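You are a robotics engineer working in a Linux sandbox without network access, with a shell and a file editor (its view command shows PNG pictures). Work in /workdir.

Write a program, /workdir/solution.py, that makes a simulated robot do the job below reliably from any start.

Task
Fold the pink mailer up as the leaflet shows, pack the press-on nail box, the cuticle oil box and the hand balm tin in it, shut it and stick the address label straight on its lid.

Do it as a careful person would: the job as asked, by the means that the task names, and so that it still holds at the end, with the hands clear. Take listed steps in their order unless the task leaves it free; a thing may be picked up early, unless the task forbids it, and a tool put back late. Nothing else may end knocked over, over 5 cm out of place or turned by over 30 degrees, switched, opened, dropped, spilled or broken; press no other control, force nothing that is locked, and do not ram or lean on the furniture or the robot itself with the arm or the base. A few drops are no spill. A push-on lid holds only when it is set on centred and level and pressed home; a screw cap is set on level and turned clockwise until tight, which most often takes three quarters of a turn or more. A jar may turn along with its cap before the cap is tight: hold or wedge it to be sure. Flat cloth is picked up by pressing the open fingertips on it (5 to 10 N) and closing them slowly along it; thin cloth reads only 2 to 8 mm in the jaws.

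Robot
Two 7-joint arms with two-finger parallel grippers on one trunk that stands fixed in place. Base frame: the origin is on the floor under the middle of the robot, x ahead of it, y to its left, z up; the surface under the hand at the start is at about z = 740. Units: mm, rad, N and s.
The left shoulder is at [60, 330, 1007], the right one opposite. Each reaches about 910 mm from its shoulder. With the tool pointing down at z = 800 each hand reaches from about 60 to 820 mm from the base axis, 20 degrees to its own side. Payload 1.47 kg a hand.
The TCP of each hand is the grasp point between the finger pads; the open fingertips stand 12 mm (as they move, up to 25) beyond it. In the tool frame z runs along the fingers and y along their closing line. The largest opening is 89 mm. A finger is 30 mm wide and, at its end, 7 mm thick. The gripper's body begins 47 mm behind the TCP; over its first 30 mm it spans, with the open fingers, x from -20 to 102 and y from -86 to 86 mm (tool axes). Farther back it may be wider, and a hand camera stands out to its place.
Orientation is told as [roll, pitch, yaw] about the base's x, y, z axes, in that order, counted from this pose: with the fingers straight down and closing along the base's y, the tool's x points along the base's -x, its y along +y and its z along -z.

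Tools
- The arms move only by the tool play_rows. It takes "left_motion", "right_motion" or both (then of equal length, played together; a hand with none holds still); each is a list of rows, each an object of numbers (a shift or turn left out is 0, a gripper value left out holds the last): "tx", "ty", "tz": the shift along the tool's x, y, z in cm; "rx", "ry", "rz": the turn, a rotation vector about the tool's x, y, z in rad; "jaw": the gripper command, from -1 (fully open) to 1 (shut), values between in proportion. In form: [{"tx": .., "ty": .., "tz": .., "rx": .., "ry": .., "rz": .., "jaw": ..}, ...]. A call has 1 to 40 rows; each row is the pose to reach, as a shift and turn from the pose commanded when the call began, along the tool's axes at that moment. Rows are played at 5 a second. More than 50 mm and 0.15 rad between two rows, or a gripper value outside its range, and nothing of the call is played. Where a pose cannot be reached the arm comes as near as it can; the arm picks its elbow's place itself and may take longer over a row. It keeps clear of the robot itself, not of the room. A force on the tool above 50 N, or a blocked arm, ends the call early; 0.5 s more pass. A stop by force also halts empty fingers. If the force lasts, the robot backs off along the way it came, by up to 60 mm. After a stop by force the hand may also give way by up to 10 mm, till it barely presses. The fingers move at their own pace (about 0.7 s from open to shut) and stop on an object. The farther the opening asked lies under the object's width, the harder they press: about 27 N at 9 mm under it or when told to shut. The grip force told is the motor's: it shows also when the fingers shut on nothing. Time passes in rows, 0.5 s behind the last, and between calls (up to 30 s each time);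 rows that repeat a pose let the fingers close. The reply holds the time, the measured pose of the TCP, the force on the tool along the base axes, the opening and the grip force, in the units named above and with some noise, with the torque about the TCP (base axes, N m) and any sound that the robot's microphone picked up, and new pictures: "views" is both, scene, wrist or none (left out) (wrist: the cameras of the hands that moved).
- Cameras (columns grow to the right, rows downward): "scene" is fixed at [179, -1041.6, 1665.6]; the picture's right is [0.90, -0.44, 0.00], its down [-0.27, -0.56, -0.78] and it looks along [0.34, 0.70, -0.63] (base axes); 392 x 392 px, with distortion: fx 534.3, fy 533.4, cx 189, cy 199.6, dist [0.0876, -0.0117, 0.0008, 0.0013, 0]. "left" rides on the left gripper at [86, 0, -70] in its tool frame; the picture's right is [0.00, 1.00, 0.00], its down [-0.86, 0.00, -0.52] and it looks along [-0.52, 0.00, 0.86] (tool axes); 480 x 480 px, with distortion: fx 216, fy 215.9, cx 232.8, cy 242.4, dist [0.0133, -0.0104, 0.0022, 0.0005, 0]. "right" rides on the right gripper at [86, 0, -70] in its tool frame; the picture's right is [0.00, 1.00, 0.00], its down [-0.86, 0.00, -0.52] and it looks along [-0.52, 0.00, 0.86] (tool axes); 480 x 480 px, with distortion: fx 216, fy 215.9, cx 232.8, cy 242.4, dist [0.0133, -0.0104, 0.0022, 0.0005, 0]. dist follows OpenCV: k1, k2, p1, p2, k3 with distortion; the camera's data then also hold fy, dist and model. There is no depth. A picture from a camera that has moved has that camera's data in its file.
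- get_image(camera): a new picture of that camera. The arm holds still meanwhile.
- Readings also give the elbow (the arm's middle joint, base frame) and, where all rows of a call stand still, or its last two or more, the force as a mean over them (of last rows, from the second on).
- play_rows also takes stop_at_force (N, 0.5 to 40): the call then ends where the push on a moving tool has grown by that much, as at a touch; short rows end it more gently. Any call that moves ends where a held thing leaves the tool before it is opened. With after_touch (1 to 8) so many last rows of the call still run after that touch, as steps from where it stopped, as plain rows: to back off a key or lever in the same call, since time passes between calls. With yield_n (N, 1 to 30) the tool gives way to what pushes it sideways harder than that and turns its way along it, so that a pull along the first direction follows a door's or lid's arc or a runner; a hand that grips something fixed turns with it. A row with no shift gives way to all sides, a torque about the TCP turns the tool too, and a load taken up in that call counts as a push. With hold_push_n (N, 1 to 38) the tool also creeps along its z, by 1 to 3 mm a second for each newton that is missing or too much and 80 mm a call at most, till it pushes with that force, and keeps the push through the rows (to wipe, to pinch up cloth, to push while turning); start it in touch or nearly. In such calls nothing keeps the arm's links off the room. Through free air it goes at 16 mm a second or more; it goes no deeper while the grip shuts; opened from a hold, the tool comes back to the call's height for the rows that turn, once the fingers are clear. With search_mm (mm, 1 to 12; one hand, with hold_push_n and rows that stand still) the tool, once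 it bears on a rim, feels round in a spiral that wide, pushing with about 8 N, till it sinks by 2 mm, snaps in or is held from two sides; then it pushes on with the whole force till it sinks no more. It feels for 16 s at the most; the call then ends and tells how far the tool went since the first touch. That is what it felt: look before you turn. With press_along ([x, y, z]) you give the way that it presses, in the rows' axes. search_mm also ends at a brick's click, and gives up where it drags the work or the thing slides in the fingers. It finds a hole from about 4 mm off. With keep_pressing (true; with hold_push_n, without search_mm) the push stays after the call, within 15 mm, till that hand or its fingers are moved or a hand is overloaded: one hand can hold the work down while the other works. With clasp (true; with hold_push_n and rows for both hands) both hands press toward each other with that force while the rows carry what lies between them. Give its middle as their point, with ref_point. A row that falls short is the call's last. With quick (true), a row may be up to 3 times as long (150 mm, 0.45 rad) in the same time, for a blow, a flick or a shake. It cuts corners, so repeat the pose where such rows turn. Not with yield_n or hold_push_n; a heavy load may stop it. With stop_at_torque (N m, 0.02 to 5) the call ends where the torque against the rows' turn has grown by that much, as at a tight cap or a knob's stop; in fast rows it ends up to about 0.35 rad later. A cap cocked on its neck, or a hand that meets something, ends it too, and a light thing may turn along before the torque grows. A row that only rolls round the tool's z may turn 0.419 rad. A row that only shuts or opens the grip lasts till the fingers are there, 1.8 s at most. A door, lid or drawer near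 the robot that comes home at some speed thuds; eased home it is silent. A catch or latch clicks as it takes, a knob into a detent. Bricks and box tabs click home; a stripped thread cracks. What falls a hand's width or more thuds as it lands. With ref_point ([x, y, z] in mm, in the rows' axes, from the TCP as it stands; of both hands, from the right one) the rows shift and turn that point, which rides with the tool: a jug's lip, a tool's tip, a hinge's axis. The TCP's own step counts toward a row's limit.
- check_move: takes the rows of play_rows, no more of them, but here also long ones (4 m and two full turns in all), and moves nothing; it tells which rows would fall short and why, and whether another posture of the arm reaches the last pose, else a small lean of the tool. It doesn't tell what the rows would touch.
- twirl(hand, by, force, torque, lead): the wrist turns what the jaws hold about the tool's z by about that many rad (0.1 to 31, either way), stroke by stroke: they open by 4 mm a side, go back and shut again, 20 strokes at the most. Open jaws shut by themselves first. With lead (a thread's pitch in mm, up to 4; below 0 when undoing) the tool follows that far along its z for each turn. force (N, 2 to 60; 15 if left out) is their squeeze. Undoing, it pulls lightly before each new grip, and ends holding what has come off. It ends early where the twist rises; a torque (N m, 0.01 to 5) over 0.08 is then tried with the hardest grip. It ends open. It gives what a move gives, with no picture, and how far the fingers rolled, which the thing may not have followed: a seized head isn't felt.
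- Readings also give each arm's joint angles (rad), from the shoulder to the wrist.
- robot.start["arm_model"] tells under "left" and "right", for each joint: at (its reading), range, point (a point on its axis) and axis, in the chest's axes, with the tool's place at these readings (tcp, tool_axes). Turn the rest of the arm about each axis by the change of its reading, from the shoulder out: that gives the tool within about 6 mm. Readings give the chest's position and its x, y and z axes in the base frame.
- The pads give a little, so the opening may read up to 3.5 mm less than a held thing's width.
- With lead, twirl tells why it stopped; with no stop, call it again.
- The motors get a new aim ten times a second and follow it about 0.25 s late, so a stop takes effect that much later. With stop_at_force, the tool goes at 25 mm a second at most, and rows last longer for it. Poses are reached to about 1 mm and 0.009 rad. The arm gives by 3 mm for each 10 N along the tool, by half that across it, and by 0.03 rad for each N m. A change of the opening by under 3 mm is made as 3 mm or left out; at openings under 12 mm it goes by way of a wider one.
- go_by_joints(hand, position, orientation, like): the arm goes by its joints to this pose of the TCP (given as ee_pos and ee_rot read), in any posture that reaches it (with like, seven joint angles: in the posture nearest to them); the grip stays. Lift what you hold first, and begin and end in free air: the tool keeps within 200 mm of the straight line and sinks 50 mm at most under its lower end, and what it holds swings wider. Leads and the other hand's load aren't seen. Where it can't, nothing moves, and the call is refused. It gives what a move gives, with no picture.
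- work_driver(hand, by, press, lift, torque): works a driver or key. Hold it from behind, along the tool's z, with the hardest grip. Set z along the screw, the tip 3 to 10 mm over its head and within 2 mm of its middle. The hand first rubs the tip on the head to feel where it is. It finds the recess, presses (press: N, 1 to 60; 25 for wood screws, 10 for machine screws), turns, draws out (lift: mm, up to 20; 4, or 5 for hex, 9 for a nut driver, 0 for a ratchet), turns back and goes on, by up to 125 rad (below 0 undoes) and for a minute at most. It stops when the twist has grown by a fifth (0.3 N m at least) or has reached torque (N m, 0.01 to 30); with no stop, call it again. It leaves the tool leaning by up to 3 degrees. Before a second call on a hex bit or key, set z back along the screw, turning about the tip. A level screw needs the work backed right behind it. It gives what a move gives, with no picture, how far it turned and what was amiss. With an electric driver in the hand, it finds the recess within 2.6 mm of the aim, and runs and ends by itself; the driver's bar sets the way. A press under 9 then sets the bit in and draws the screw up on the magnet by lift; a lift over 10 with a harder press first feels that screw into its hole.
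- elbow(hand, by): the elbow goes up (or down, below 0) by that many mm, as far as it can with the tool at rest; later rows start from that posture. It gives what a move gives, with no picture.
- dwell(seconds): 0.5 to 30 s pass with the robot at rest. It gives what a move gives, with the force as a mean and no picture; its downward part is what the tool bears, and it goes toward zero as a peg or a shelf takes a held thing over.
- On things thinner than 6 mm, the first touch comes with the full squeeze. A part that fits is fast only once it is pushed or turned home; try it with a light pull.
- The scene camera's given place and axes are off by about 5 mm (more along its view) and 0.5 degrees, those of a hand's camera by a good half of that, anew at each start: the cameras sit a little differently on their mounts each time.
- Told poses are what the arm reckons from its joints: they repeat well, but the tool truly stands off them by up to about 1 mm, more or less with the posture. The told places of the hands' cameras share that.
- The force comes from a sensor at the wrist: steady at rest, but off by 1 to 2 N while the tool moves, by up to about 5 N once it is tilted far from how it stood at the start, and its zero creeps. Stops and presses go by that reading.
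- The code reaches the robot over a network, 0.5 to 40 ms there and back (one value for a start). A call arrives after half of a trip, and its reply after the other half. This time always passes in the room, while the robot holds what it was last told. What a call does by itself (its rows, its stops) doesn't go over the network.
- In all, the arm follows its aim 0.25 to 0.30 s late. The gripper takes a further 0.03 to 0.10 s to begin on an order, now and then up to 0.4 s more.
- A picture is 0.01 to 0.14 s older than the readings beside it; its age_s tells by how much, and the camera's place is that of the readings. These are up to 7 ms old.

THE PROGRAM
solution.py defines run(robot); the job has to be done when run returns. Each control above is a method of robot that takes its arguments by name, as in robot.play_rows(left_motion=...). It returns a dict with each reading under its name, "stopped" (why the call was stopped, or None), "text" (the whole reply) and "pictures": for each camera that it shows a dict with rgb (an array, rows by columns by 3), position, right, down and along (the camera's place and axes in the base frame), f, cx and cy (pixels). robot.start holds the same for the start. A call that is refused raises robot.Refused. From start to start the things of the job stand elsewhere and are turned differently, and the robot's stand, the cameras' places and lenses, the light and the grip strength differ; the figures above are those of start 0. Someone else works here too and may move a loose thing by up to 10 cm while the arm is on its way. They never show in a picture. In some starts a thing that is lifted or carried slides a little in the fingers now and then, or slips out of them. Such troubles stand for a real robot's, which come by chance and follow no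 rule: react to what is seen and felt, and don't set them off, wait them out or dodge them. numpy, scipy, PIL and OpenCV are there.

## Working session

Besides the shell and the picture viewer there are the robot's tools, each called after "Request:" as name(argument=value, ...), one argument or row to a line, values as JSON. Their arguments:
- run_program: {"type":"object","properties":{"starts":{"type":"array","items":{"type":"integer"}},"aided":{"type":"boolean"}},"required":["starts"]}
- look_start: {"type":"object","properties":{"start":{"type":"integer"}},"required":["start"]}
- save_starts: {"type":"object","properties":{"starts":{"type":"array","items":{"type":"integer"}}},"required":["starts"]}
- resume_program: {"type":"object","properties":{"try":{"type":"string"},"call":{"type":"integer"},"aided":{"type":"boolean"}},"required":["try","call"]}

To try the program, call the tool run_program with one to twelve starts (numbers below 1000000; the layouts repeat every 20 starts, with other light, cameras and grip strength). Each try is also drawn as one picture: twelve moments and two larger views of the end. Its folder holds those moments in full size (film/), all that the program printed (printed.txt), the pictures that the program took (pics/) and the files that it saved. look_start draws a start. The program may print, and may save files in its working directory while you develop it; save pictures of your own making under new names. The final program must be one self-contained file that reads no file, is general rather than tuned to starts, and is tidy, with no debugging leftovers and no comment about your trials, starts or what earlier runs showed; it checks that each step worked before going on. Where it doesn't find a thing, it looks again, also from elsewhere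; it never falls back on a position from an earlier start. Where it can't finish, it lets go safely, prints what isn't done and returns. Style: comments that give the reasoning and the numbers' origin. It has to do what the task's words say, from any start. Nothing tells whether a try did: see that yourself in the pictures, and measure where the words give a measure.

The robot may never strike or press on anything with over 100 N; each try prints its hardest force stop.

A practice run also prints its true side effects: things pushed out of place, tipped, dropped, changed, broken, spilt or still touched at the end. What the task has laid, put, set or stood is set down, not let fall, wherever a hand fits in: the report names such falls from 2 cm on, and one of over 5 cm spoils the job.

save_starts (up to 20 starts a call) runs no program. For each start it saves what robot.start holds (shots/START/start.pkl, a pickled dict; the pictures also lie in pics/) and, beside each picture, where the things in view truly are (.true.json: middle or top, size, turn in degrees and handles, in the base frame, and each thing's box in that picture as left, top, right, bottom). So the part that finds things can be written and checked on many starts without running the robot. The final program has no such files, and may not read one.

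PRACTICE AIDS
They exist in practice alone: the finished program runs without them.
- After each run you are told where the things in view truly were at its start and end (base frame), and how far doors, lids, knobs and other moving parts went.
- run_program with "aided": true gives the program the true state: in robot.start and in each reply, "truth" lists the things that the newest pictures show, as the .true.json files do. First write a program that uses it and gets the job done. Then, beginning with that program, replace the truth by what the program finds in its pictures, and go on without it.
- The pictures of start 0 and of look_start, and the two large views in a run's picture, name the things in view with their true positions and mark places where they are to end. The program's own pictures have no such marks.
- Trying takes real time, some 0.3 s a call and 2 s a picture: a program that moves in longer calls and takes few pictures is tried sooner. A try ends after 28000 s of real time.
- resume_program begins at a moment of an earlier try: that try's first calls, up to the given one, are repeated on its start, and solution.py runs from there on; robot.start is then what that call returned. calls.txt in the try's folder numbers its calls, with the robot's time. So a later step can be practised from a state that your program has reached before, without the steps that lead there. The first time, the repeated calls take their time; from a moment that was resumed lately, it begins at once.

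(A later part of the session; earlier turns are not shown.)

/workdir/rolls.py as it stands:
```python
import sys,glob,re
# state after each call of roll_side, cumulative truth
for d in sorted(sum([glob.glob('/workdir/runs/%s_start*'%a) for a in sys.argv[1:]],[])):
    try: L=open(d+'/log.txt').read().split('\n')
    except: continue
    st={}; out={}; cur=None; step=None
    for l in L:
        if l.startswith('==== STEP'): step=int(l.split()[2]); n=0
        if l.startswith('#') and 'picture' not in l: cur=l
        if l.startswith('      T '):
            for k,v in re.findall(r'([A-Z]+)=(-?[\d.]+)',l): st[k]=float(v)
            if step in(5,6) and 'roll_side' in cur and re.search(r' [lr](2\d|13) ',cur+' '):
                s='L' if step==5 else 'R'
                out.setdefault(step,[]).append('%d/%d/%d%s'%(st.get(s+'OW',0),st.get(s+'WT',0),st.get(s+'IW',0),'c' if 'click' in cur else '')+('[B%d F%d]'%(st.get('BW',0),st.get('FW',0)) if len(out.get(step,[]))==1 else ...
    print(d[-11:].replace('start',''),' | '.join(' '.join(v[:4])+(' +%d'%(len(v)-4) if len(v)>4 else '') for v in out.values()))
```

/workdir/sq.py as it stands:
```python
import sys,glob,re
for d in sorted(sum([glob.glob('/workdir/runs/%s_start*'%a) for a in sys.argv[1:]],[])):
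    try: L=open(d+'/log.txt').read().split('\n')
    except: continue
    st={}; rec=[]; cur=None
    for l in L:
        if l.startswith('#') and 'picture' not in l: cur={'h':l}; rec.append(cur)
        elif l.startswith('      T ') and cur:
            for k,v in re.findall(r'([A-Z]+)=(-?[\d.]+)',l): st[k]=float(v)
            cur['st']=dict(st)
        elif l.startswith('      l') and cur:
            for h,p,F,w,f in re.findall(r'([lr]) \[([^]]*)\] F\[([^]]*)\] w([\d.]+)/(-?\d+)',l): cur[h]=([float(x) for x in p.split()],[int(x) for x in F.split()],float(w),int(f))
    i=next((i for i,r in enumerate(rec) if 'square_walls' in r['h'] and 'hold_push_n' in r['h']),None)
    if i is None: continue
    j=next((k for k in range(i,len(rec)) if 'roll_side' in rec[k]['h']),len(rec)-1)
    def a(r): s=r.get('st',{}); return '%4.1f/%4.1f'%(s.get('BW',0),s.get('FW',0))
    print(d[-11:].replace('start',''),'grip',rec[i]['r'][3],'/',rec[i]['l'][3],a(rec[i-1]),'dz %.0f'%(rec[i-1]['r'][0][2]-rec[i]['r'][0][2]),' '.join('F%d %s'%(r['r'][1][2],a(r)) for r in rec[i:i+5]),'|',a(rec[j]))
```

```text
truly, parts that move: pink mailer right front ear turns from 90 (shut) to 0 (open) degrees: -0 at the start, -0 to 91.3 on the way, 89.5 at the end; pink mailer left front ear turns from 90 (shut) to 0 (open) degrees: -0 at the start, -0 to 90.1 on the way, 89.5 at the end; pink mailer right outer wall turns from 90 (shut) to 0 (open) degrees: -0 at the start, -0 to 90.4 on the way, 89.5 at the end; pink mailer right wall top turns from 90 (shut) to 0 (open) degrees: 0 at the start, 0 to 99.4 on the way, 87.3 at the end; pink mailer front wall turns from 90 (shut) to 0 (open) degrees: 0 at the start, -26.9 to 91.3 on the way, 89.4 at the end; pink mailer right inner wall turns from 90 (shut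) to 0 (open) degrees: 0 at the start, 0 to 100.6 on the way, 92 at the end; pink mailer left wall top turns from 90 (shut) to 0 (open) degrees: 0 at the start, 0 to 98.9 on the way, 85.9 at the end; pink mailer left inner wall turns from 90 (shut) to 0 (open) degrees: 0 at the start, 0 to 99.6 on the way, 93.4 at the end
END

start 92: the program ran to its end; ended at 573 s after 296 calls; force stops 0; side effects: none; picture: runs/079_start92/film.png
truly, at the start (base frame, mm): pink mailer middle [487.0, -73.0, 741.0], turned -73.0 degrees; press-on nail box middle [515.0, 199.0, 748.0], turned -177.0 degrees; pink mailer inside top [490.0, -72.0, 743.0], turned -73.0 degrees; cuticle oil box middle [571.0, 279.0, 750.0], turned -37.0 degrees; hand balm tin middle [663.0, 185.0, 749.0], turned -95.0 degrees; address label middle [524.0, -391.0, 815.0], turned -86.0 degrees; pink mailer front wall middle [402.0, -100.0, 741.0], turned to 0.0 degrees (shut 90.0, open 0.0); pink mailer right front ear middle [440.0, -215.0, 741.0], turned to -0.0 degrees (shut 90.0, open 0.0); pink mailer right outer wall middle [525.0, -196.0, 741.0], turned to -0.0 degrees (shut 90.0, open 0.0); pink mailer right wall top middle [535.0, -227.0, 741.0], turned to 0.0 degrees (shut 90.0, open 0.0); pink mailer back wall middle [571.0, -47.0, 741.0], turned to -0.0 degrees (shut 90.0, open 0.0); pink mailer right inner wall middle [544.0, -258.0, 741.0], turned to 0.0 degrees (shut 90.0, open 0.0); pink mailer left inner wall middle [429.0, 111.0, 741.0], turned to 0.0 degrees (shut 90.0, open 0.0); pink mailer right back ear middle [606.0, -163.0, 741.0], turned to 0.0 degrees (shut 90.0, open 0.0); pink mailer left front ear middle [367.0, 16.0, 741.0], turned to -0.0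 degrees (shut 90.0, open 0.0); pink mailer left wall top middle [438.0, 80.0, 741.0], turned to 0.0 degrees (shut 90.0, open 0.0)
truly, at the end (base frame, mm): pink mailer middle [450.0, -115.0, 741.0], turned -89.0 degrees; address label middle [451.0, -136.0, 800.0], turned -90.0 degrees; label feeder middle [575.0, -388.0, 777.0], turned -86.0 degrees; pink mailer left wall top middle [449.0, -20.0, 801.0], turned to 88.0 degrees (shut 90.0, open 0.0); pink mailer right wall top middle [451.0, -210.0, 801.0], turned to 86.5 degrees (shut 90.0, open 0.0); pink mailer left outer wall middle [449.0, -16.0, 771.0], turned to 89.5 degrees (shut 90.0, open 0.0); pink mailer right outer wall middle [451.0, -213.0, 771.0], turned to 89.5 degrees (shut 90.0, open 0.0); pink mailer left lid wing middle [449.0, -28.0, 776.0], turned to 90.9 degrees (shut 90.0, open 0.0); pink mailer left inner wall middle [449.0, -23.0, 772.0], turned to 91.3 degrees (shut 90.0, open 0.0); pink mailer right inner wall middle [451.0, -206.0, 772.0], turned to 92.7 degrees (shut 90.0, open 0.0); pink mailer right lid wing middle [451.0, -197.0, 777.0], turned to 103.2 degrees (shut 90.0, open 0.0); pink mailer lid middle [451.0, -115.0, 798.0], turned to 91.5 degrees (shut 90.0, open 0.0); pink mailer front wall middle [391.0, -115.0, 771.0], turned to 89.4 degrees (shut 90.0, open 0.0); pink mailer tuck flap middle [394.0, -115.0, 770.0], turned to 88.1 degrees (shut 90.0, open 0.0); pink mailer back wall middle [508.0, -114.0, 771.0], turned to 90.8 degrees (shut 90.0, open 0.0)
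truly, parts that move: pink mailer front wall turns from 90 (shut) to 0 (open) degrees: 0 at the start, -21.4 to 92.3 on the way, 89.4 at the end; pink mailer right front ear turns from 90 (shut) to 0 (open) degrees: -0 at the start, -0 to 91 on the way, 89.5 at the end; pink mailer right outer wall turns from 90 (shut) to 0 (open) degrees: -0 at the start, -0 to 90.4 on the way, 89.5 at the end; pink mailer right wall top turns from 90 (shut) to 0 (open) degrees: 0 at the start, 0 to 99.2 on the way, 86.5 at the end; pink mailer back wall turns from 90 (shut) to 0 (open) degrees: -0 at the start, -0 to 137.7 on the way, 90.8 at the end; pink mailer right inner wall turns from 90 (shut) to 0 (open) degrees: 0 at the start, 0 to 100.3 on the way, 92.7 at the end; pink mailer left inner wall turns from 90 (shut) to 0 (open) degrees: 0 at the start, 0 to 100 on the way, 91.3 at the end; pink mailer right back ear turns from 90 (shut) to 0 (open) degrees: 0 at the start, 0 to 90.8 on the way, 89.5 at the end
END

start 106: the program ran to its end; ended at 565 s after 294 calls; force stops 0; side effects: none; picture: runs/079_start106/film.png
truly, at the start (base frame, mm): pink mailer middle [550.0, -32.0, 741.0], turned -98.0 degrees; press-on nail box middle [516.0, 259.0, 748.0], turned -20.0 degrees; pink mailer inside top [554.0, -33.0, 743.0], turned -98.0 degrees; cuticle oil box middle [600.0, 323.0, 750.0], turned -97.0 degrees; hand balm tin middle [698.0, 213.0, 749.0], turned -101.0 degrees; address label middle [538.0, -340.0, 815.0], turned -96.0 degrees; label feeder middle [589.0, -345.0, 777.0], turned -96.0 degrees; pink mailer right inner wall middle [524.0, -224.0, 741.0], turned to 0.0 degrees (shut 90.0, open 0.0); pink mailer right back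 ear middle [620.0, -164.0, 741.0], turned to 0.0 degrees (shut 90.0, open 0.0); pink mailer right wall top middle [528.0, -192.0, 741.0], turned to 0.0 degrees (shut 90.0, open 0.0); pink mailer right outer wall middle [533.0, -159.0, 741.0], turned to -0.0 degrees (shut 90.0, open 0.0); pink mailer right lid wing middle [710.0, -163.0, 741.0], turned to 0.0 degrees (shut 90.0, open 0.0); pink mailer right front ear middle [447.0, -141.0, 741.0], turned to -0.0 degrees (shut 90.0, open 0.0); pink mailer back wall middle [637.0, -44.0, 741.0], turned to -0.0 degrees (shut 90.0, open 0.0); pink mailer lid middle [724.0, -56.0, 741.0], turned to -0.0 degrees (shut 90.0, open 0.0); pink mailer front wall middle [462.0, -21.0, 741.0], turned to 0.0 degrees (shut 90.0, open 0.0)
truly, at the end (base frame, mm): pink mailer middle [456.0, -67.0, 741.0], turned -90.0 degrees; address label middle [457.0, -87.0, 800.0], turned -90.0 degrees; label feeder middle [589.0, -345.0, 777.0], turned -96.0 degrees; pink mailer right wall top middle [455.0, -162.0, 801.0], turned to 88.0 degrees (shut 90.0, open 0.0); pink mailer left wall top middle [456.0, 28.0, 801.0], turned to 88.6 degrees (shut 90.0, open 0.0); pink mailer right outer wall middle [455.0, -166.0, 771.0], turned to 89.5 degrees (shut 90.0, open 0.0); pink mailer left outer wall middle [456.0, 31.0, 771.0], turned to 89.5 degrees (shut 90.0, open 0.0); pink mailer left lid wing middle [456.0, 19.0, 776.0], turned to 91.3 degrees (shut 90.0, open 0.0); pink mailer right inner wall middle [455.0, -159.0, 772.0], turned to 91.3 degrees (shut 90.0, open 0.0); pink mailer left inner wall middle [456.0, 24.0, 772.0], turned to 90.7 degrees (shut 90.0, open 0.0); pink mailer lid middle [456.0, -67.0, 798.0], turned to 91.2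 degrees (shut 90.0, open 0.0); pink mailer front wall middle [396.0, -67.0, 771.0], turned to 89.3 degrees (shut 90.0, open 0.0); pink mailer tuck flap middle [399.0, -67.0, 770.0], turned to 88.4 degrees (shut 90.0, open 0.0); pink mailer back wall middle [514.0, -67.0, 771.0], turned to 91.1 degrees (shut 90.0, open 0.0)
truly, parts that move: pink mailer right inner wall turns from 90 (shut) to 0 (open) degrees: 0 at the start, 0 to 100.8 on the way, 91.3 at the end; pink mailer right back ear turns from 90 (shut) to 0 (open) degrees: 0 at the start, 0 to 91 on the way, 89.5 at the end; pink mailer right wall top turns from 90 (shut) to 0 (open) degrees: 0 at the start, 0 to 98.7 on the way, 88 at the end; pink mailer right outer wall turns from 90 (shut) to 0 (open) degrees: -0 at the start, -0 to 90.4 on the way, 89.5 at the end; pink mailer right lid wing turns from 90 (shut) to 0 (open) degrees: 0 at the start, -1.5 to 172 on the way, 103.2 at the end; pink mailer right front ear turns from 90 (shut) to 0 (open) degrees: -0 at the start, -0 to 91.2 on the way, 89.5 at the end; pink mailer back wall turns from 90 (shut) to 0 (open) degrees: -0 at the start, -0 to 115.3 on the way, 91.1 at the end; pink mailer lid turns from 90 (shut) to 0 (open) degrees: -0 at the start, -11.6 to 91.5 on the way, 91.2 at the end
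END

start 109: the program ran to its end; ended at 544 s after 297 calls; force stops 0; side effects: none; picture: runs/079_start109/film.png
truly, at the start (base frame, mm): pink mailer middle [556.0, -98.0, 741.0], turned -97.0 degrees; press-on nail box middle [508.0, 201.0, 748.0], turned 47.0 degrees; pink mailer inside top [560.0, -98.0, 743.0], turned -97.0 degrees; cuticle oil box middle [608.0, 197.0, 750.0], turned -104.0 degrees; hand balm tin middle [686.0, 189.0, 749.0], turned -95.0 degrees; address label middle [527.0, -396.0, 815.0], turned -91.0 degrees; pink mailer right outer wall middle [540.0, -224.0, 741.0], turned to -0.0 degrees (shut 90.0, open 0.0); pink mailer right wall top middle [536.0, -257.0, 741.0], turned to 0.0 degrees (shut 90.0, open 0.0); pink mailer right back ear middle [627.0, -229.0, 741.0], turned to 0.0 degrees (shut 90.0, open 0.0); pink mailer right inner wall middle [531.0, -289.0, 741.0], turned to 0.0 degrees (shut 90.0, open 0.0); label feeder middle [578.0, -397.0, 777.0], turned -91.0 degrees; pink mailer right front ear middle [454.0, -206.0, 741.0], turned to -0.0 degrees (shut 90.0, open 0.0); pink mailer right lid wing middle [717.0, -228.0, 741.0], turned to 0.0 degrees (shut 90.0, open 0.0); pink mailer back wall middle [644.0, -109.0, 741.0], turned to -0.0 degrees (shut 90.0, open 0.0); pink mailer left front ear middle [486.0, 34.0, 741.0], turned to -0.0 degrees (shut 90.0, open 0.0); pink mailer left inner wall middle [581.0, 94.0, 741.0], turned to 0.0 degrees (shut 90.0, open 0.0)
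truly, at the end (base frame, mm): pink mailer middle [454.0, -134.0, 741.0], turned -90.0 degrees; address label middle [457.0, -155.0, 800.0], turned -90.0 degrees; label feeder middle [578.0, -397.0, 777.0], turned -91.0 degrees; pink mailer right wall top middle [455.0, -229.0, 801.0], turned to 89.3 degrees (shut 90.0, open 0.0); pink mailer left wall top middle [453.0, -38.0, 801.0], turned to 85.9 degrees (shut 90.0, open 0.0); pink mailer right outer wall middle [455.0, -232.0, 771.0], turned to 89.5 degrees (shut 90.0, open 0.0); pink mailer left outer wall middle [453.0, -35.0, 771.0], turned to 89.5 degrees (shut 90.0, open 0.0); pink mailer right inner wall middle [455.0, -225.0, 772.0], turned to 90.0 degrees (shut 90.0, open 0.0); pink mailer left inner wall middle [453.0, -42.0, 772.0], turned to 93.4 degrees (shut 90.0, open 0.0); pink mailer left lid wing middle [454.0, -47.0, 776.0], turned to 91.2 degrees (shut 90.0, open 0.0); pink mailer right lid wing middle [455.0, -216.0, 777.0], turned to 103.2 degrees (shut 90.0, open 0.0); pink mailer lid middle [455.0, -134.0, 798.0], turned to 91.4 degrees (shut 90.0, open 0.0); pink mailer front wall middle [395.0, -134.0, 771.0], turned to 89.4 degrees (shut 90.0, open 0.0); pink mailer tuck flap middle [398.0, -134.0, 770.0], turned to 88.1 degrees (shut 90.0, open 0.0); pink mailer back wall middle [512.0, -133.0, 771.0], turned to 90.9 degrees (shut 90.0, open 0.0)
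truly, parts that move: pink mailer right outer wall turns from 90 (shut) to 0 (open) degrees: -0 at the start, -0 to 90.4 on the way, 89.5 at the end; pink mailer right wall top turns from 90 (shut) to 0 (open) degrees: 0 at the start, 0 to 99.2 on the way, 89.3 at the end; pink mailer right back ear turns from 90 (shut) to 0 (open) degrees: 0 at the start, 0 to 90.8 on the way, 89.5 at the end; pink mailer right inner wall turns from 90 (shut) to 0 (open) degrees: 0 at the start, 0 to 100.2 on the way, 90 at the end; pink mailer right front ear turns from 90 (shut) to 0 (open) degrees: -0 at the start, -0 to 90.9 on the way, 89.5 at the end; pink mailer right lid wing turns from 90 (shut) to 0 (open) degrees: 0 at the start, -0.5 to 172 on the way, 103.2 at the end; pink mailer back wall turns from 90 (shut) to 0 (open) degrees: -0 at the start, -0 to 114.7 on the way, 90.9 at the end; pink mailer left front ear turns from 90 (shut) to 0 (open) degrees: -0 at the start, -0 to 90.1 on the way, 89.5 at the end
END

start 111: the program ran to its end; ended at 559 s after 295 calls; force stops 0; side effects: none; picture: runs/079_start111/film.png
truly, at the start (base frame, mm): pink mailer middle [566.0, -60.0, 741.0], turned -103.0 degrees; press-on nail box middle [506.0, 219.0, 748.0], turned -41.0 degrees; pink mailer inside top [570.0, -61.0, 743.0], turned -103.0 degrees; cuticle oil box middle [595.0, 239.0, 750.0], turned -92.0 degrees; hand balm tin middle [702.0, 168.0, 749.0], turned -77.0 degrees; address label middle [538.0, -395.0, 815.0], turned -90.0 degrees; pink mailer left front ear middle [508.0, 78.0, 741.0], turned to -0.0 degrees (shut 90.0, open 0.0); pink mailer left inner wall middle [609.0, 129.0, 741.0], turned to 0.0 degrees (shut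 90.0, open 0.0); pink mailer left wall top middle [602.0, 97.0, 741.0], turned to 0.0 degrees (shut 90.0, open 0.0); pink mailer left outer wall middle [594.0, 65.0, 741.0], turned to -0.0 degrees (shut 90.0, open 0.0); pink mailer right front ear middle [454.0, -158.0, 741.0], turned to -0.0 degrees (shut 90.0, open 0.0); pink mailer right wall top middle [530.0, -216.0, 741.0], turned to 0.0 degrees (shut 90.0, open 0.0); pink mailer right inner wall middle [523.0, -248.0, 741.0], turned to 0.0 degrees (shut 90.0, open 0.0); pink mailer right outer wall middle [537.0, -184.0, 741.0], turned to -0.0 degrees (shut 90.0, open 0.0); pink mailer front wall middle [480.0, -40.0, 741.0], turned to 0.0 degrees (shut 90.0, open 0.0); pink mailer left back ear middle [678.0, 39.0, 741.0], turned to 0.0 degrees (shut 90.0, open 0.0)
truly, at the end (base frame, mm): pink mailer middle [456.0, -113.0, 741.0], turned -90.0 degrees; address label middle [458.0, -134.0, 800.0], turned -90.0 degrees; label feeder middle [589.0, -395.0, 777.0], turned -90.0 degrees; pink mailer right wall top middle [456.0, -209.0, 801.0], turned to 88.1 degrees (shut 90.0, open 0.0); pink mailer left wall top middle [456.0, -18.0, 801.0], turned to 88.1 degrees (shut 90.0, open 0.0); pink mailer right outer wall middle [456.0, -212.0, 771.0], turned to 89.5 degrees (shut 90.0, open 0.0); pink mailer left outer wall middle [456.0, -15.0, 771.0], turned to 89.5 degrees (shut 90.0, open 0.0); pink mailer right inner wall middle [456.0, -205.0, 772.0], turned to 91.2 degrees (shut 90.0, open 0.0); pink mailer left lid wing middle [457.0, -27.0, 776.0], turned to 91.6 degrees (shut 90.0, open 0.0); pink mailer left inner wall middle [456.0, -22.0, 772.0], turned to 91.2 degrees (shut 90.0, open 0.0); pink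 mailer right lid wing middle [456.0, -196.0, 777.0], turned to 103.2 degrees (shut 90.0, open 0.0); pink mailer lid middle [457.0, -113.0, 798.0], turned to 91.5 degrees (shut 90.0, open 0.0); pink mailer front wall middle [397.0, -113.0, 771.0], turned to 89.3 degrees (shut 90.0, open 0.0); pink mailer tuck flap middle [400.0, -113.0, 770.0], turned to 88.1 degrees (shut 90.0, open 0.0); pink mailer back wall middle [514.0, -114.0, 771.0], turned to 90.8 degrees (shut 90.0, open 0.0)
truly, parts that move: pink mailer left front ear turns from 90 (shut) to 0 (open) degrees: -0 at the start, -0 to 90.1 on the way, 89.5 at the end; pink mailer left inner wall turns from 90 (shut) to 0 (open) degrees: 0 at the start, 0 to 100.5 on the way, 91.2 at the end; pink mailer left wall top turns from 90 (shut) to 0 (open) degrees: 0 at the start, 0 to 98.8 on the way, 88.1 at the end; pink mailer left outer wall turns from 90 (shut) to 0 (open) degrees: -0 at the start, -2.1 to 90.5 on the way, 89.5 at the end; pink mailer right front ear turns from 90 (shut) to 0 (open) degrees: -0 at the start, -0 to 91 on the way, 89.5 at the end; pink mailer right wall top turns from 90 (shut) to 0 (open) degrees: 0 at the start, 0 to 99.1 on the way, 88.1 at the end; pink mailer right inner wall turns from 90 (shut) to 0 (open) degrees: 0 at the start, 0 to 100.3 on the way, 91.2 at the end; pink mailer right outer wall turns from 90 (shut) to 0 (open) degrees: -0 at the start, -0 to 90.4 on the way, 89.5 at the end
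END

start 113: the program ran to its end; ended at 561 s after 296 calls; force stops 0; side effects: none; picture: runs/079_start113/film.png
truly, at the start (base frame, mm): pink mailer middle [567.0, 63.0, 741.0], turned -85.0 degrees; press-on nail box middle [496.0, 375.0, 748.0], turned 151.0 degrees; pink mailer inside top [571.0, 63.0, 743.0], turned -85.0 degrees; cuticle oil box middle [612.0, 409.0, 750.0], turned -74.0 degrees; hand balm tin middle [716.0, 350.0, 749.0], turned -83.0 degrees; address label middle [544.0, -252.0, 815.0], turned -71.0 degrees; pink mailer right front ear middle [491.0, -65.0, 741.0], turned to -0.0 degrees (shut 90.0, open 0.0); pink mailer left front ear middle [469.0, 176.0, 741.0], turned to -0.0 degrees (shut 90.0, open 0.0); pink mailer front wall middle [479.0, 55.0, 741.0], turned to 0.0 degrees (shut 90.0, open 0.0); pink mailer left inner wall middle [550.0, 255.0, 741.0], turned to 0.0 degrees (shut 90.0, open 0.0); pink mailer left wall top middle [552.0, 223.0, 741.0], turned to 0.0 degrees (shut 90.0, open 0.0); pink mailer right outer wall middle [578.0, -65.0, 741.0], turned to -0.0 degrees (shut 90.0, open 0.0); pink mailer right wall top middle [581.0, -97.0, 741.0], turned to 0.0 degrees (shut 90.0, open 0.0); pink mailer right inner wall middle [584.0, -129.0, 741.0], turned to 0.0 degrees (shut 90.0, open 0.0); pink mailer left outer wall middle [555.0, 190.0, 741.0], turned to -0.0 degrees (shut 90.0, open 0.0); label feeder middle [592.0, -236.0, 777.0], turned -71.0 degrees
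truly, at the end (base frame, mm): pink mailer middle [444.0, 23.0, 741.0], turned -91.0 degrees; address label middle [446.0, 3.0, 800.0], turned -92.0 degrees; pink mailer right wall top middle [443.0, -72.0, 801.0], turned to 88.1 degrees (shut 90.0, open 0.0); pink mailer left wall top middle [445.0, 118.0, 801.0], turned to 85.5 degrees (shut 90.0, open 0.0); label feeder middle [592.0, -236.0, 777.0], turned -71.0 degrees; pink mailer right outer wall middle [443.0, -76.0, 771.0], turned to 89.5 degrees (shut 90.0, open 0.0); pink mailer left outer wall middle [445.0, 122.0, 771.0], turned to 89.5 degrees (shut 90.0, open 0.0); pink mailer right inner wall middle [443.0, -68.0, 772.0], turned to 91.2 degrees (shut 90.0, open 0.0); pink mailer left inner wall middle [445.0, 114.0, 772.0], turned to 93.8 degrees (shut 90.0, open 0.0); pink mailer left lid wing middle [445.0, 109.0, 776.0], turned to 91.5 degrees (shut 90.0, open 0.0); pink mailer lid middle [444.0, 23.0, 798.0], turned to 91.2 degrees (shut 90.0, open 0.0); pink mailer front wall middle [385.0, 24.0, 771.0], turned to 89.3 degrees (shut 90.0, open 0.0); pink mailer tuck flap middle [388.0, 24.0, 770.0], turned to 88.4 degrees (shut 90.0, open 0.0); pink mailer back wall middle [502.0, 22.0, 771.0], turned to 91.1 degrees (shut 90.0, open 0.0)
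truly, parts that move: pink mailer right front ear turns from 90 (shut) to 0 (open) degrees: -0 at the start, -0 to 91.4 on the way, 89.5 at the end; pink mailer left front ear turns from 90 (shut) to 0 (open) degrees: -0 at the start, -0 to 90.1 on the way, 89.5 at the end; pink mailer front wall turns from 90 (shut) to 0 (open) degrees: 0 at the start, -23.5 to 90.7 on the way, 89.3 at the end; pink mailer left inner wall turns from 90 (shut) to 0 (open) degrees: 0 at the start, 0 to 99.6 on the way, 93.8 at the end; pink mailer left wall top turns from 90 (shut) to 0 (open) degrees: 0 at the start, 0 to 98.2 on the way, 85.5 at the end; pink mailer right outer wall turns from 90 (shut) to 0 (open) degrees: -0 at the start, -0 to 90.4 on the way, 89.5 at the end; pink mailer right wall top turns from 90 (shut) to 0 (open) degrees: 0 at the start, 0 to 99.1 on the way, 88.1 at the end; pink mailer right inner wall turns from 90 (shut) to 0 (open) degrees: 0 at the start, 0 to 100.8 on the way, 91.2 at the end
END

start 114: the program ran to its end; ended at 562 s after 302 calls; force stops 0; side effects: none; picture: runs/079_start114/film.png
truly, at the start (base frame, mm): pink mailer middle [558.0, 16.0, 741.0], turned -91.0 degrees; press-on nail box middle [493.0, 326.0, 748.0], turned 27.0 degrees; pink mailer inside top [562.0, 16.0, 743.0], turned -91.0 degrees; cuticle oil box middle [615.0, 331.0, 750.0], turned 22.0 degrees; hand balm tin middle [695.0, 258.0, 749.0], turned -82.0 degrees; address label middle [601.0, -344.0, 815.0], turned -95.0 degrees; pink mailer right front ear middle [469.0, -104.0, 741.0], turned to -0.0 degrees (shut 90.0, open 0.0); pink mailer left front ear middle [472.0, 138.0, 741.0], turned to -0.0 degrees (shut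 90.0, open 0.0); pink mailer front wall middle [470.0, 17.0, 741.0], turned to 0.0 degrees (shut 90.0, open 0.0); pink mailer left inner wall middle [561.0, 209.0, 741.0], turned to 0.0 degrees (shut 90.0, open 0.0); pink mailer left wall top middle [560.0, 177.0, 741.0], turned to 0.0 degrees (shut 90.0, open 0.0); pink mailer left outer wall middle [560.0, 144.0, 741.0], turned to -0.0 degrees (shut 90.0, open 0.0); pink mailer right outer wall middle [556.0, -112.0, 741.0], turned to -0.0 degrees (shut 90.0, open 0.0); pink mailer right wall top middle [555.0, -145.0, 741.0], turned to 0.0 degrees (shut 90.0, open 0.0); pink mailer right inner wall middle [555.0, -177.0, 741.0], turned to 0.0 degrees (shut 90.0, open 0.0); pink mailer right back ear middle [643.0, -106.0, 741.0], turned to 0.0 degrees (shut 90.0, open 0.0)
truly, at the end (base frame, mm): pink mailer middle [459.0, -62.0, 741.0], turned -90.0 degrees; address label middle [461.0, -83.0, 800.0], turned -90.0 degrees; pink mailer right wall top middle [459.0, -157.0, 801.0], turned to 89.3 degrees (shut 90.0, open 0.0); pink mailer left wall top middle [458.0, 33.0, 801.0], turned to 85.6 degrees (shut 90.0, open 0.0); pink mailer right outer wall middle [459.0, -161.0, 771.0], turned to 89.5 degrees (shut 90.0, open 0.0); pink mailer left outer wall middle [458.0, 36.0, 771.0], turned to 89.5 degrees (shut 90.0, open 0.0); pink mailer right inner wall middle [459.0, -154.0, 772.0], turned to 90.1 degrees (shut 90.0, open 0.0); pink mailer left inner wall middle [458.0, 29.0, 772.0], turned to 93.7 degrees (shut 90.0, open 0.0); pink mailer left lid wing middle [459.0, 24.0, 777.0], turned to 91.4 degrees (shut 90.0, open 0.0); pink mailer right lid wing middle [459.0, -144.0, 777.0], turned to 103.2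 degrees (shut 90.0, open 0.0); label feeder middle [652.0, -348.0, 777.0], turned -95.0 degrees; pink mailer lid middle [459.0, -62.0, 798.0], turned to 91.3 degrees (shut 90.0, open 0.0); pink mailer front wall middle [399.0, -62.0, 771.0], turned to 89.4 degrees (shut 90.0, open 0.0); pink mailer tuck flap middle [402.0, -62.0, 770.0], turned to 88.2 degrees (shut 90.0, open 0.0); pink mailer back wall middle [517.0, -62.0, 771.0], turned to 90.9 degrees (shut 90.0, open 0.0)
truly, parts that move: pink mailer right front ear turns from 90 (shut) to 0 (open) degrees: -0 at the start, -0 to 91.1 on the way, 89.5 at the end; pink mailer left front ear turns from 90 (shut) to 0 (open) degrees: -0 at the start, -0 to 90.1 on the way, 89.5 at the end; pink mailer front wall turns from 90 (shut) to 0 (open) degrees: 0 at the start, -21 to 89.8 on the way, 89.4 at the end; pink mailer left inner wall turns from 90 (shut) to 0 (open) degrees: 0 at the start, 0 to 100.8 on the way, 93.7 at the end; pink mailer left wall top turns from 90 (shut) to 0 (open) degrees: 0 at the start, 0 to 98.1 on the way, 85.6 at the end; pink mailer left outer wall turns from 90 (shut) to 0 (open) degrees: -0 at the start, -0.9 to 90.4 on the way, 89.5 at the end; pink mailer right outer wall turns from 90 (shut) to 0 (open) degrees: -0 at the start, -0 to 90.4 on the way, 89.5 at the end; pink mailer right wall top turns from 90 (shut) to 0 (open) degrees: 0 at the start, 0 to 99.2 on the way, 89.3 at the end
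END

start 115: the program ran to its end; ended at 574 s after 304 calls; force stops 0; side effects: none; picture: runs/079_start115/film.png
truly, at the start (base frame, mm): pink mailer middle [562.0, -9.0, 741.0], turned -59.0 degrees; press-on nail box middle [519.0, 304.0, 748.0], turned 7.0 degrees; pink mailer inside top [565.0, -6.0, 743.0], turned -59.0 degrees; cuticle oil box middle [632.0, 285.0, 750.0], turned -88.0 degrees; hand balm tin middle [695.0, 259.0, 749.0], turned -85.0 degrees; address label middle [556.0, -308.0, 815.0], turned -80.0 degrees; pink mailer front wall middle [486.0, -54.0, 741.0], turned to 0.0 degrees (shut 90.0, open 0.0); pink mailer right front ear middle [550.0, -157.0, 741.0], turned to -0.0 degrees (shut 90.0, open 0.0); pink mailer right outer wall middle [628.0, -118.0, 741.0], turned to -0.0 degrees (shut 90.0, open 0.0); pink mailer left front ear middle [424.0, 50.0, 741.0], turned to -0.0 degrees (shut 90.0, open 0.0); label feeder middle [606.0, -299.0, 777.0], turned -80.0 degrees; pink mailer right wall top middle [645.0, -146.0, 741.0], turned to 0.0 degrees (shut 90.0, open 0.0); pink mailer right inner wall middle [662.0, -174.0, 741.0], turned to 0.0 degrees (shut 90.0, open 0.0); pink mailer left outer wall middle [495.0, 101.0, 741.0], turned to -0.0 degrees (shut 90.0, open 0.0); pink mailer left inner wall middle [462.0, 157.0, 741.0], turned to 0.0 degrees (shut 90.0, open 0.0); pink mailer back wall middle [638.0, 37.0, 741.0], turned to -0.0 degrees (shut 90.0, open 0.0)
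truly, at the end (base frame, mm): pink mailer middle [453.0, -40.0, 741.0], turned -91.0 degrees; address label middle [454.0, -61.0, 800.0], turned -90.0 degrees; pink mailer right wall top middle [452.0, -135.0, 801.0], turned to 88.1 degrees (shut 90.0, open 0.0); pink mailer left wall top middle [453.0, 55.0, 801.0], turned to 86.9 degrees (shut 90.0, open 0.0); label feeder middle [606.0, -299.0, 777.0], turned -80.0 degrees; pink mailer right outer wall middle [452.0, -139.0, 771.0], turned to 89.5 degrees (shut 90.0, open 0.0); pink mailer left outer wall middle [453.0, 58.0, 771.0], turned to 89.5 degrees (shut 90.0, open 0.0); pink mailer right inner wall middle [452.0, -131.0, 772.0], turned to 91.2 degrees (shut 90.0, open 0.0); pink mailer right lid wing middle [452.0, -122.0, 777.0], turned to 103.2 degrees (shut 90.0, open 0.0); pink mailer left inner wall middle [453.0, 51.0, 772.0], turned to 92.4 degrees (shut 90.0, open 0.0); pink mailer left lid wing middle [454.0, 46.0, 776.0], turned to 91.8 degrees (shut 90.0, open 0.0); pink mailer lid middle [453.0, -40.0, 798.0], turned to 91.5 degrees (shut 90.0, open 0.0); pink mailer front wall middle [393.0, -39.0, 771.0], turned to 89.4 degrees (shut 90.0, open 0.0); pink mailer tuck flap middle [396.0, -40.0, 770.0], turned to 88.1 degrees (shut 90.0, open 0.0); pink mailer back wall middle [511.0, -41.0, 771.0], turned to 90.8 degrees (shut 90.0, open 0.0)
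truly, parts that move: pink mailer front wall turns from 90 (shut) to 0 (open) degrees: 0 at the start, -24.5 to 91.3 on the way, 89.4 at the end; pink mailer right front ear turns from 90 (shut) to 0 (open) degrees: -0 at the start, -0 to 91.4 on the way, 89.5 at the end; pink mailer right outer wall turns from 90 (shut) to 0 (open) degrees: -0 at the start, -0 to 90.4 on the way, 89.5 at the end; pink mailer left front ear turns from 90 (shut) to 0 (open) degrees: -0 at the start, -0 to 90.1 on the way, 89.5 at the end; pink mailer right wall top turns from 90 (shut) to 0 (open) degrees: 0 at the start, 0 to 99.3 on the way, 88.1 at the end; pink mailer right inner wall turns from 90 (shut) to 0 (open) degrees: 0 at the start, 0 to 100.3 on the way, 91.2 at the end; pink mailer left outer wall turns from 90 (shut) to 0 (open) degrees: -0 at the start, -2 to 90.4 on the way, 89.5 at the end; pink mailer left inner wall turns from 90 (shut) to 0 (open) degrees: 0 at the start, 0 to 100.7 on the way, 92.4 at the end
END

start 117: the program ran to its end; ended at 588 s after 315 calls; force stops 0; side effects: none; picture: runs/079_start117/film.png
truly, at the start (base frame, mm): pink mailer middle [560.0, 21.0, 741.0], turned -110.0 degrees; press-on nail box middle [499.0, 339.0, 748.0], turned 12.0 degrees; pink mailer inside top [563.0, 20.0, 743.0], turned -110.0 degrees; cuticle oil box middle [620.0, 318.0, 750.0], turned -110.0 degrees; hand balm tin middle [706.0, 291.0, 749.0], turned -79.0 degrees; address label middle [602.0, -306.0, 815.0], turned -78.0 degrees; pink mailer left inner wall middle [625.0, 203.0, 741.0], turned to 0.0 degrees (shut 90.0, open 0.0); pink mailer left front ear middle [519.0, 164.0, 741.0], turned to -0.0 degrees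 (shut 90.0, open 0.0); pink mailer left wall top middle [614.0, 172.0, 741.0], turned to 0.0 degrees (shut 90.0, open 0.0); pink mailer left outer wall middle [603.0, 141.0, 741.0], turned to -0.0 degrees (shut 90.0, open 0.0); pink mailer right front ear middle [437.0, -63.0, 741.0], turned to -0.0 degrees (shut 90.0, open 0.0); pink mailer right inner wall middle [494.0, -161.0, 741.0], turned to 0.0 degrees (shut 90.0, open 0.0); pink mailer right wall top middle [505.0, -130.0, 741.0], turned to 0.0 degrees (shut 90.0, open 0.0); pink mailer right outer wall middle [516.0, -100.0, 741.0], turned to -0.0 degrees (shut 90.0, open 0.0); pink mailer front wall middle [477.0, 51.0, 741.0], turned to 0.0 degrees (shut 90.0, open 0.0); pink mailer left back ear middle [683.0, 105.0, 741.0], turned to 0.0 degrees (shut 90.0, open 0.0)
truly, at the end (base frame, mm): pink mailer middle [447.0, -57.0, 741.0], turned -90.0 degrees; address label middle [448.0, -78.0, 800.0], turned -92.0 degrees; pink mailer right wall top middle [446.0, -152.0, 801.0], turned to 80.4 degrees (shut 90.0, open 0.0); pink mailer left wall top middle [447.0, 38.0, 801.0], turned to 76.0 degrees (shut 90.0, open 0.0); pink mailer right outer wall middle [446.0, -156.0, 771.0], turned to 89.6 degrees (shut 90.0, open 0.0); pink mailer right inner wall middle [446.0, -148.0, 773.0], turned to 98.8 degrees (shut 90.0, open 0.0); pink mailer left outer wall middle [447.0, 41.0, 771.0], turned to 89.7 degrees (shut 90.0, open 0.0); pink mailer right lid wing middle [447.0, -139.0, 777.0], turned to 103.2 degrees (shut 90.0, open 0.0); pink mailer left inner wall middle [447.0, 34.0, 773.0], turned to 103.1 degrees (shut 90.0, open 0.0); pink mailer left lid wing middle [448.0, 30.0, 776.0], turned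 to 90.9 degrees (shut 90.0, open 0.0); label feeder middle [651.0, -295.0, 777.0], turned -78.0 degrees; pink mailer lid middle [448.0, -57.0, 798.0], turned to 92.0 degrees (shut 90.0, open 0.0); pink mailer front wall middle [386.0, -57.0, 771.0], turned to 86.5 degrees (shut 90.0, open 0.0); pink mailer tuck flap middle [391.0, -57.0, 770.0], turned to 87.4 degrees (shut 90.0, open 0.0); pink mailer back wall middle [505.0, -57.0, 771.0], turned to 90.4 degrees (shut 90.0, open 0.0)
truly, parts that move: pink mailer left inner wall turns from 90 (shut) to 0 (open) degrees: 0 at the start, -25 to 107.4 on the way, 103.1 at the end; pink mailer left front ear turns from 90 (shut) to 0 (open) degrees: -0 at the start, -0 to 90.5 on the way, 89.5 at the end; pink mailer left wall top turns from 90 (shut) to 0 (open) degrees: 0 at the start, -15 to 84.4 on the way, 76 at the end; pink mailer left outer wall turns from 90 (shut) to 0 (open) degrees: -0 at the start, -0.9 to 90.5 on the way, 89.7 at the end; pink mailer right front ear turns from 90 (shut) to 0 (open) degrees: -0 at the start, -0 to 91.5 on the way, 89.5 at the end; pink mailer right inner wall turns from 90 (shut) to 0 (open) degrees: 0 at the start, 0 to 106 on the way, 98.8 at the end; pink mailer right wall top turns from 90 (shut) to 0 (open) degrees: 0 at the start, 0 to 89 on the way, 80.4 at the end; pink mailer right outer wall turns from 90 (shut) to 0 (open) degrees: -0 at the start, -0 to 90.5 on the way, 89.6 at the end
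TROUBLE in 5 call 133
Could not roll the left side wall: the left wall did not lock.
END

start 122: the program ran to its end; ended at 561 s after 304 calls; force stops 0; side effects: none; picture: runs/079_start122/film.png
truly, at the start (base frame, mm): pink mailer middle [489.0, -63.0, 741.0], turned -96.0 degrees; press-on nail box middle [468.0, 258.0, 748.0], turned -52.0 degrees; pink mailer inside top [493.0, -63.0, 743.0], turned -96.0 degrees; cuticle oil box middle [557.0, 268.0, 750.0], turned -105.0 degrees; hand balm tin middle [640.0, 169.0, 749.0], turned -104.0 degrees; address label middle [481.0, -393.0, 815.0], turned -83.0 degrees; pink mailer right front ear middle [390.0, -174.0, 741.0], turned to -0.0 degrees (shut 90.0, open 0.0); pink mailer right outer wall middle [477.0, -190.0, 741.0], turned to -0.0 degrees (shut 90.0, open 0.0); pink mailer right wall top middle [473.0, -223.0, 741.0], turned to 0.0 degrees (shut 90.0, open 0.0); pink mailer right inner wall middle [470.0, -255.0, 741.0], turned to 0.0 degrees (shut 90.0, open 0.0); pink mailer front wall middle [402.0, -54.0, 741.0], turned to 0.0 degrees (shut 90.0, open 0.0); pink mailer right back ear middle [564.0, -192.0, 741.0], turned to 0.0 degrees (shut 90.0, open 0.0); pink mailer back wall middle [578.0, -72.0, 741.0], turned to -0.0 degrees (shut 90.0, open 0.0); label feeder middle [531.0, -387.0, 777.0], turned -83.0 degrees; pink mailer left inner wall middle [509.0, 130.0, 741.0], turned to 0.0 degrees (shut 90.0, open 0.0); pink mailer left front ear middle [415.0, 67.0, 741.0], turned to -0.0 degrees (shut 90.0, open 0.0)
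truly, at the end (base frame, mm): pink mailer middle [404.0, -73.0, 741.0], turned -90.0 degrees; address label middle [406.0, -93.0, 800.0], turned -90.0 degrees; label feeder middle [531.0, -387.0, 777.0], turned -83.0 degrees; pink mailer right wall top middle [404.0, -168.0, 801.0], turned to 88.3 degrees (shut 90.0, open 0.0); pink mailer left wall top middle [403.0, 23.0, 801.0], turned to 86.1 degrees (shut 90.0, open 0.0); pink mailer right outer wall middle [404.0, -171.0, 771.0], turned to 89.5 degrees (shut 90.0, open 0.0); pink mailer left outer wall middle [403.0, 26.0, 771.0], turned to 89.5 degrees (shut 90.0, open 0.0); pink mailer right inner wall middle [404.0, -164.0, 772.0], turned to 91.0 degrees (shut 90.0, open 0.0); pink mailer left inner wall middle [403.0, 19.0, 772.0], turned to 93.2 degrees (shut 90.0, open 0.0); pink mailer right lid wing middle [405.0, -155.0, 777.0], turned to 103.2 degrees (shut 90.0, open 0.0); pink mailer left lid wing middle [404.0, 14.0, 776.0], turned to 91.8 degrees (shut 90.0, open 0.0); pink mailer lid middle [404.0, -73.0, 798.0], turned to 91.5 degrees (shut 90.0, open 0.0); pink mailer front wall middle [344.0, -73.0, 771.0], turned to 89.4 degrees (shut 90.0, open 0.0); pink mailer tuck flap middle [348.0, -73.0, 770.0], turned to 88.1 degrees (shut 90.0, open 0.0); pink mailer back wall middle [462.0, -72.0, 771.0], turned to 90.9 degrees (shut 90.0, open 0.0)
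truly, parts that move: pink mailer right front ear turns from 90 (shut) to 0 (open) degrees: -0 at the start, -0 to 91.4 on the way, 89.5 at the end; pink mailer right outer wall turns from 90 (shut) to 0 (open) degrees: -0 at the start, -0 to 90.4 on the way, 89.5 at the end; pink mailer right wall top turns from 90 (shut) to 0 (open) degrees: 0 at the start, 0 to 99.5 on the way, 88.3 at the end; pink mailer right inner wall turns from 90 (shut) to 0 (open) degrees: 0 at the start, 0 to 100.7 on the way, 91 at the end; pink mailer front wall turns from 90 (shut) to 0 (open) degrees: 0 at the start, -23.3 to 92.3 on the way, 89.4 at the end; pink mailer right back ear turns from 90 (shut) to 0 (open) degrees: 0 at the start, -0.2 to 91.1 on the way, 89.5 at the end; pink mailer back wall turns from 90 (shut) to 0 (open) degrees: -0 at the start, -0.1 to 138 on the way, 90.9 at the end; pink mailer left inner wall turns from 90 (shut) to 0 (open) degrees: 0 at the start, 0 to 101.3 on the way, 93.2 at the end
END
```

```bash
cd /workdir && python3 sq.py 079 2>&1 | cut -c1-220; python3 rolls.py 079 2>&1 | cut -c1-200
```

```text
79_106 grip 21 / 21 67.7/88.2 dz 27 F32 89.8/89.7 F37 89.1/88.6 F12 88.6/88.2 F12 87.9/87.5 F12 87.8/87.4 | 87.3/87.3
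79_109 grip 19 / 19 67.4/88.2 dz 27 F32 86.8/90.0 F39 86.5/88.3 F11 86.1/87.9 F11 85.4/87.0 F11 85.3/86.9 | 85.3/86.9
79_111 grip 20 / 19 67.9/88.1 dz 27 F32 88.8/91.0 F37 88.4/88.7 F10 88.0/88.3 F10 87.3/87.5 F10 87.3/87.5 | 87.3/87.4
79_113 grip 25 / 25 68.6/88.5 dz 27 F34 92.3/90.7 F37 91.5/88.9 F13 91.1/88.4 F14 90.2/87.4 F14 90.2/87.4 | 90.2/87.4
79_114 grip 25 / 25 67.5/85.2 dz 27 F31 89.1/89.8 F39 88.7/88.4 F12 88.4/88.0 F10 87.2/86.4 F11 87.2/86.4 | 87.2/86.4
79_115 grip 25 / 25 67.4/88.1 dz 27 F33 91.1/91.3 F37 91.2/89.2 F12 90.8/88.7 F12 90.2/88.0 F12 90.1/87.9 | 90.0/87.8
79_117 grip 18 / 18 67.4/83.4 dz 27 F35 84.7/89.3 F39 84.4/88.3 F14 84.1/87.9 F11 83.2/86.4 F11 83.2/86.3 | 83.1/86.3
79_122 grip 25 / 26 67.4/88.5 dz 23 F26 87.8/92.3 F37 92.1/90.3 F10 91.5/89.6 F10 91.4/89.5 F10 91.4/89.5 | 91.2/89.3
079_83 grip 23 / 23 67.5/88.3 dz 26 F33 86.1/91.9 F38 86.2/89.8 F12 85.7/89.3 F13 85.2/88.6 F13 85.2/88.6 | 85.3/88.7
079_87 grip 25 / 25 68.2/88.2 dz 25 F28 92.0/92.3 F36 91.9/90.1 F10 91.1/89.2 F10 91.1/89.2 F11 91.1/89.2 | 90.8/88.7
079_90 grip 25 / 25 67.0/88.3 dz 27 F30 90.1/91.3 F36 90.0/89.0 F12 89.5/88.6 F12 89.1/88.2 F12 89.1/88.2 | 88.8/88.0
079_92 grip 24 / 25 67.9/88.9 dz 25 F25 91.6/92.3 F38 91.9/90.0 F8 91.2/89.3 F8 91.1/89.2 F8 91.0/89.1 | 90.7/88.6
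79_106 47/49/6 90/99/56[B87 F87] 88/90/66 89/79/100 | 46/49/4 89/98/57[B87 F87] 88/81/76 89/78/100
79_109 47/47/6 88/96/59[B85 F86] 88/86/72 89/77/102 | 46/48/5 90/99/55[B87 F87] 88/96/58 89/79/100
79_111 47/49/5 90/98/56[B87 F87] 88/89/69 89/78/100 | 46/48/5 90/99/54[B87 F87] 88/92/64 89/78/100
79_113 47/49/5 88/98/53[B88 F87] 89/79/99 89/80/98c | 47/48/5 90/99/54[B87 F86] 88/92/62 89/78/100
79_114 47/49/5 89/98/58[B87 F86] 89/78/100 89/79/99 | 46/48/5 90/99/55[B87 F86] 88/95/59 89/78/100
79_115 46/49/5 89/98/61[B89 F87] 89/78/100 89/79/99 | 47/48/5 90/99/55[B87 F88] 88/96/58 89/78/100
79_117 47/39/9 88/84/79[B83 F86] 89/71/107 89/72/107 | 47/41/9 89/88/61[B83 F83] 88/82/73 89/73/106
79_122 46/49/5 89/98/59[B89 F88] 88/78/81 89/77/101 | 47/49/5 90/99/54[B89 F89] 88/90/66 89/78/100
079_83 47/47/6 89/95/61[B85 F88] 88/80/79 89/77/101 | 47/49/5 90/99/54[B87 F88] 88/95/59 89/79/100
079_87 46/49/5 88/98/58[B90 F88] 89/79/99 89/80/98c | 46/49/4 89/98/56[B87 F88] 88/82/76 89/78/100
079_90 47/49/5 89/98/57[B88 F88] 89/79/99 89/81/98c | 46/48/5 90/99/55[B87 F88] 88/92/62 89/78/100
079_92 46/49/5 90/99/55[B89 F87] 88/88/69 89/79/100 | 46/49/5 90/99/55[B87 F88] 88/88/69 89/78/100
```

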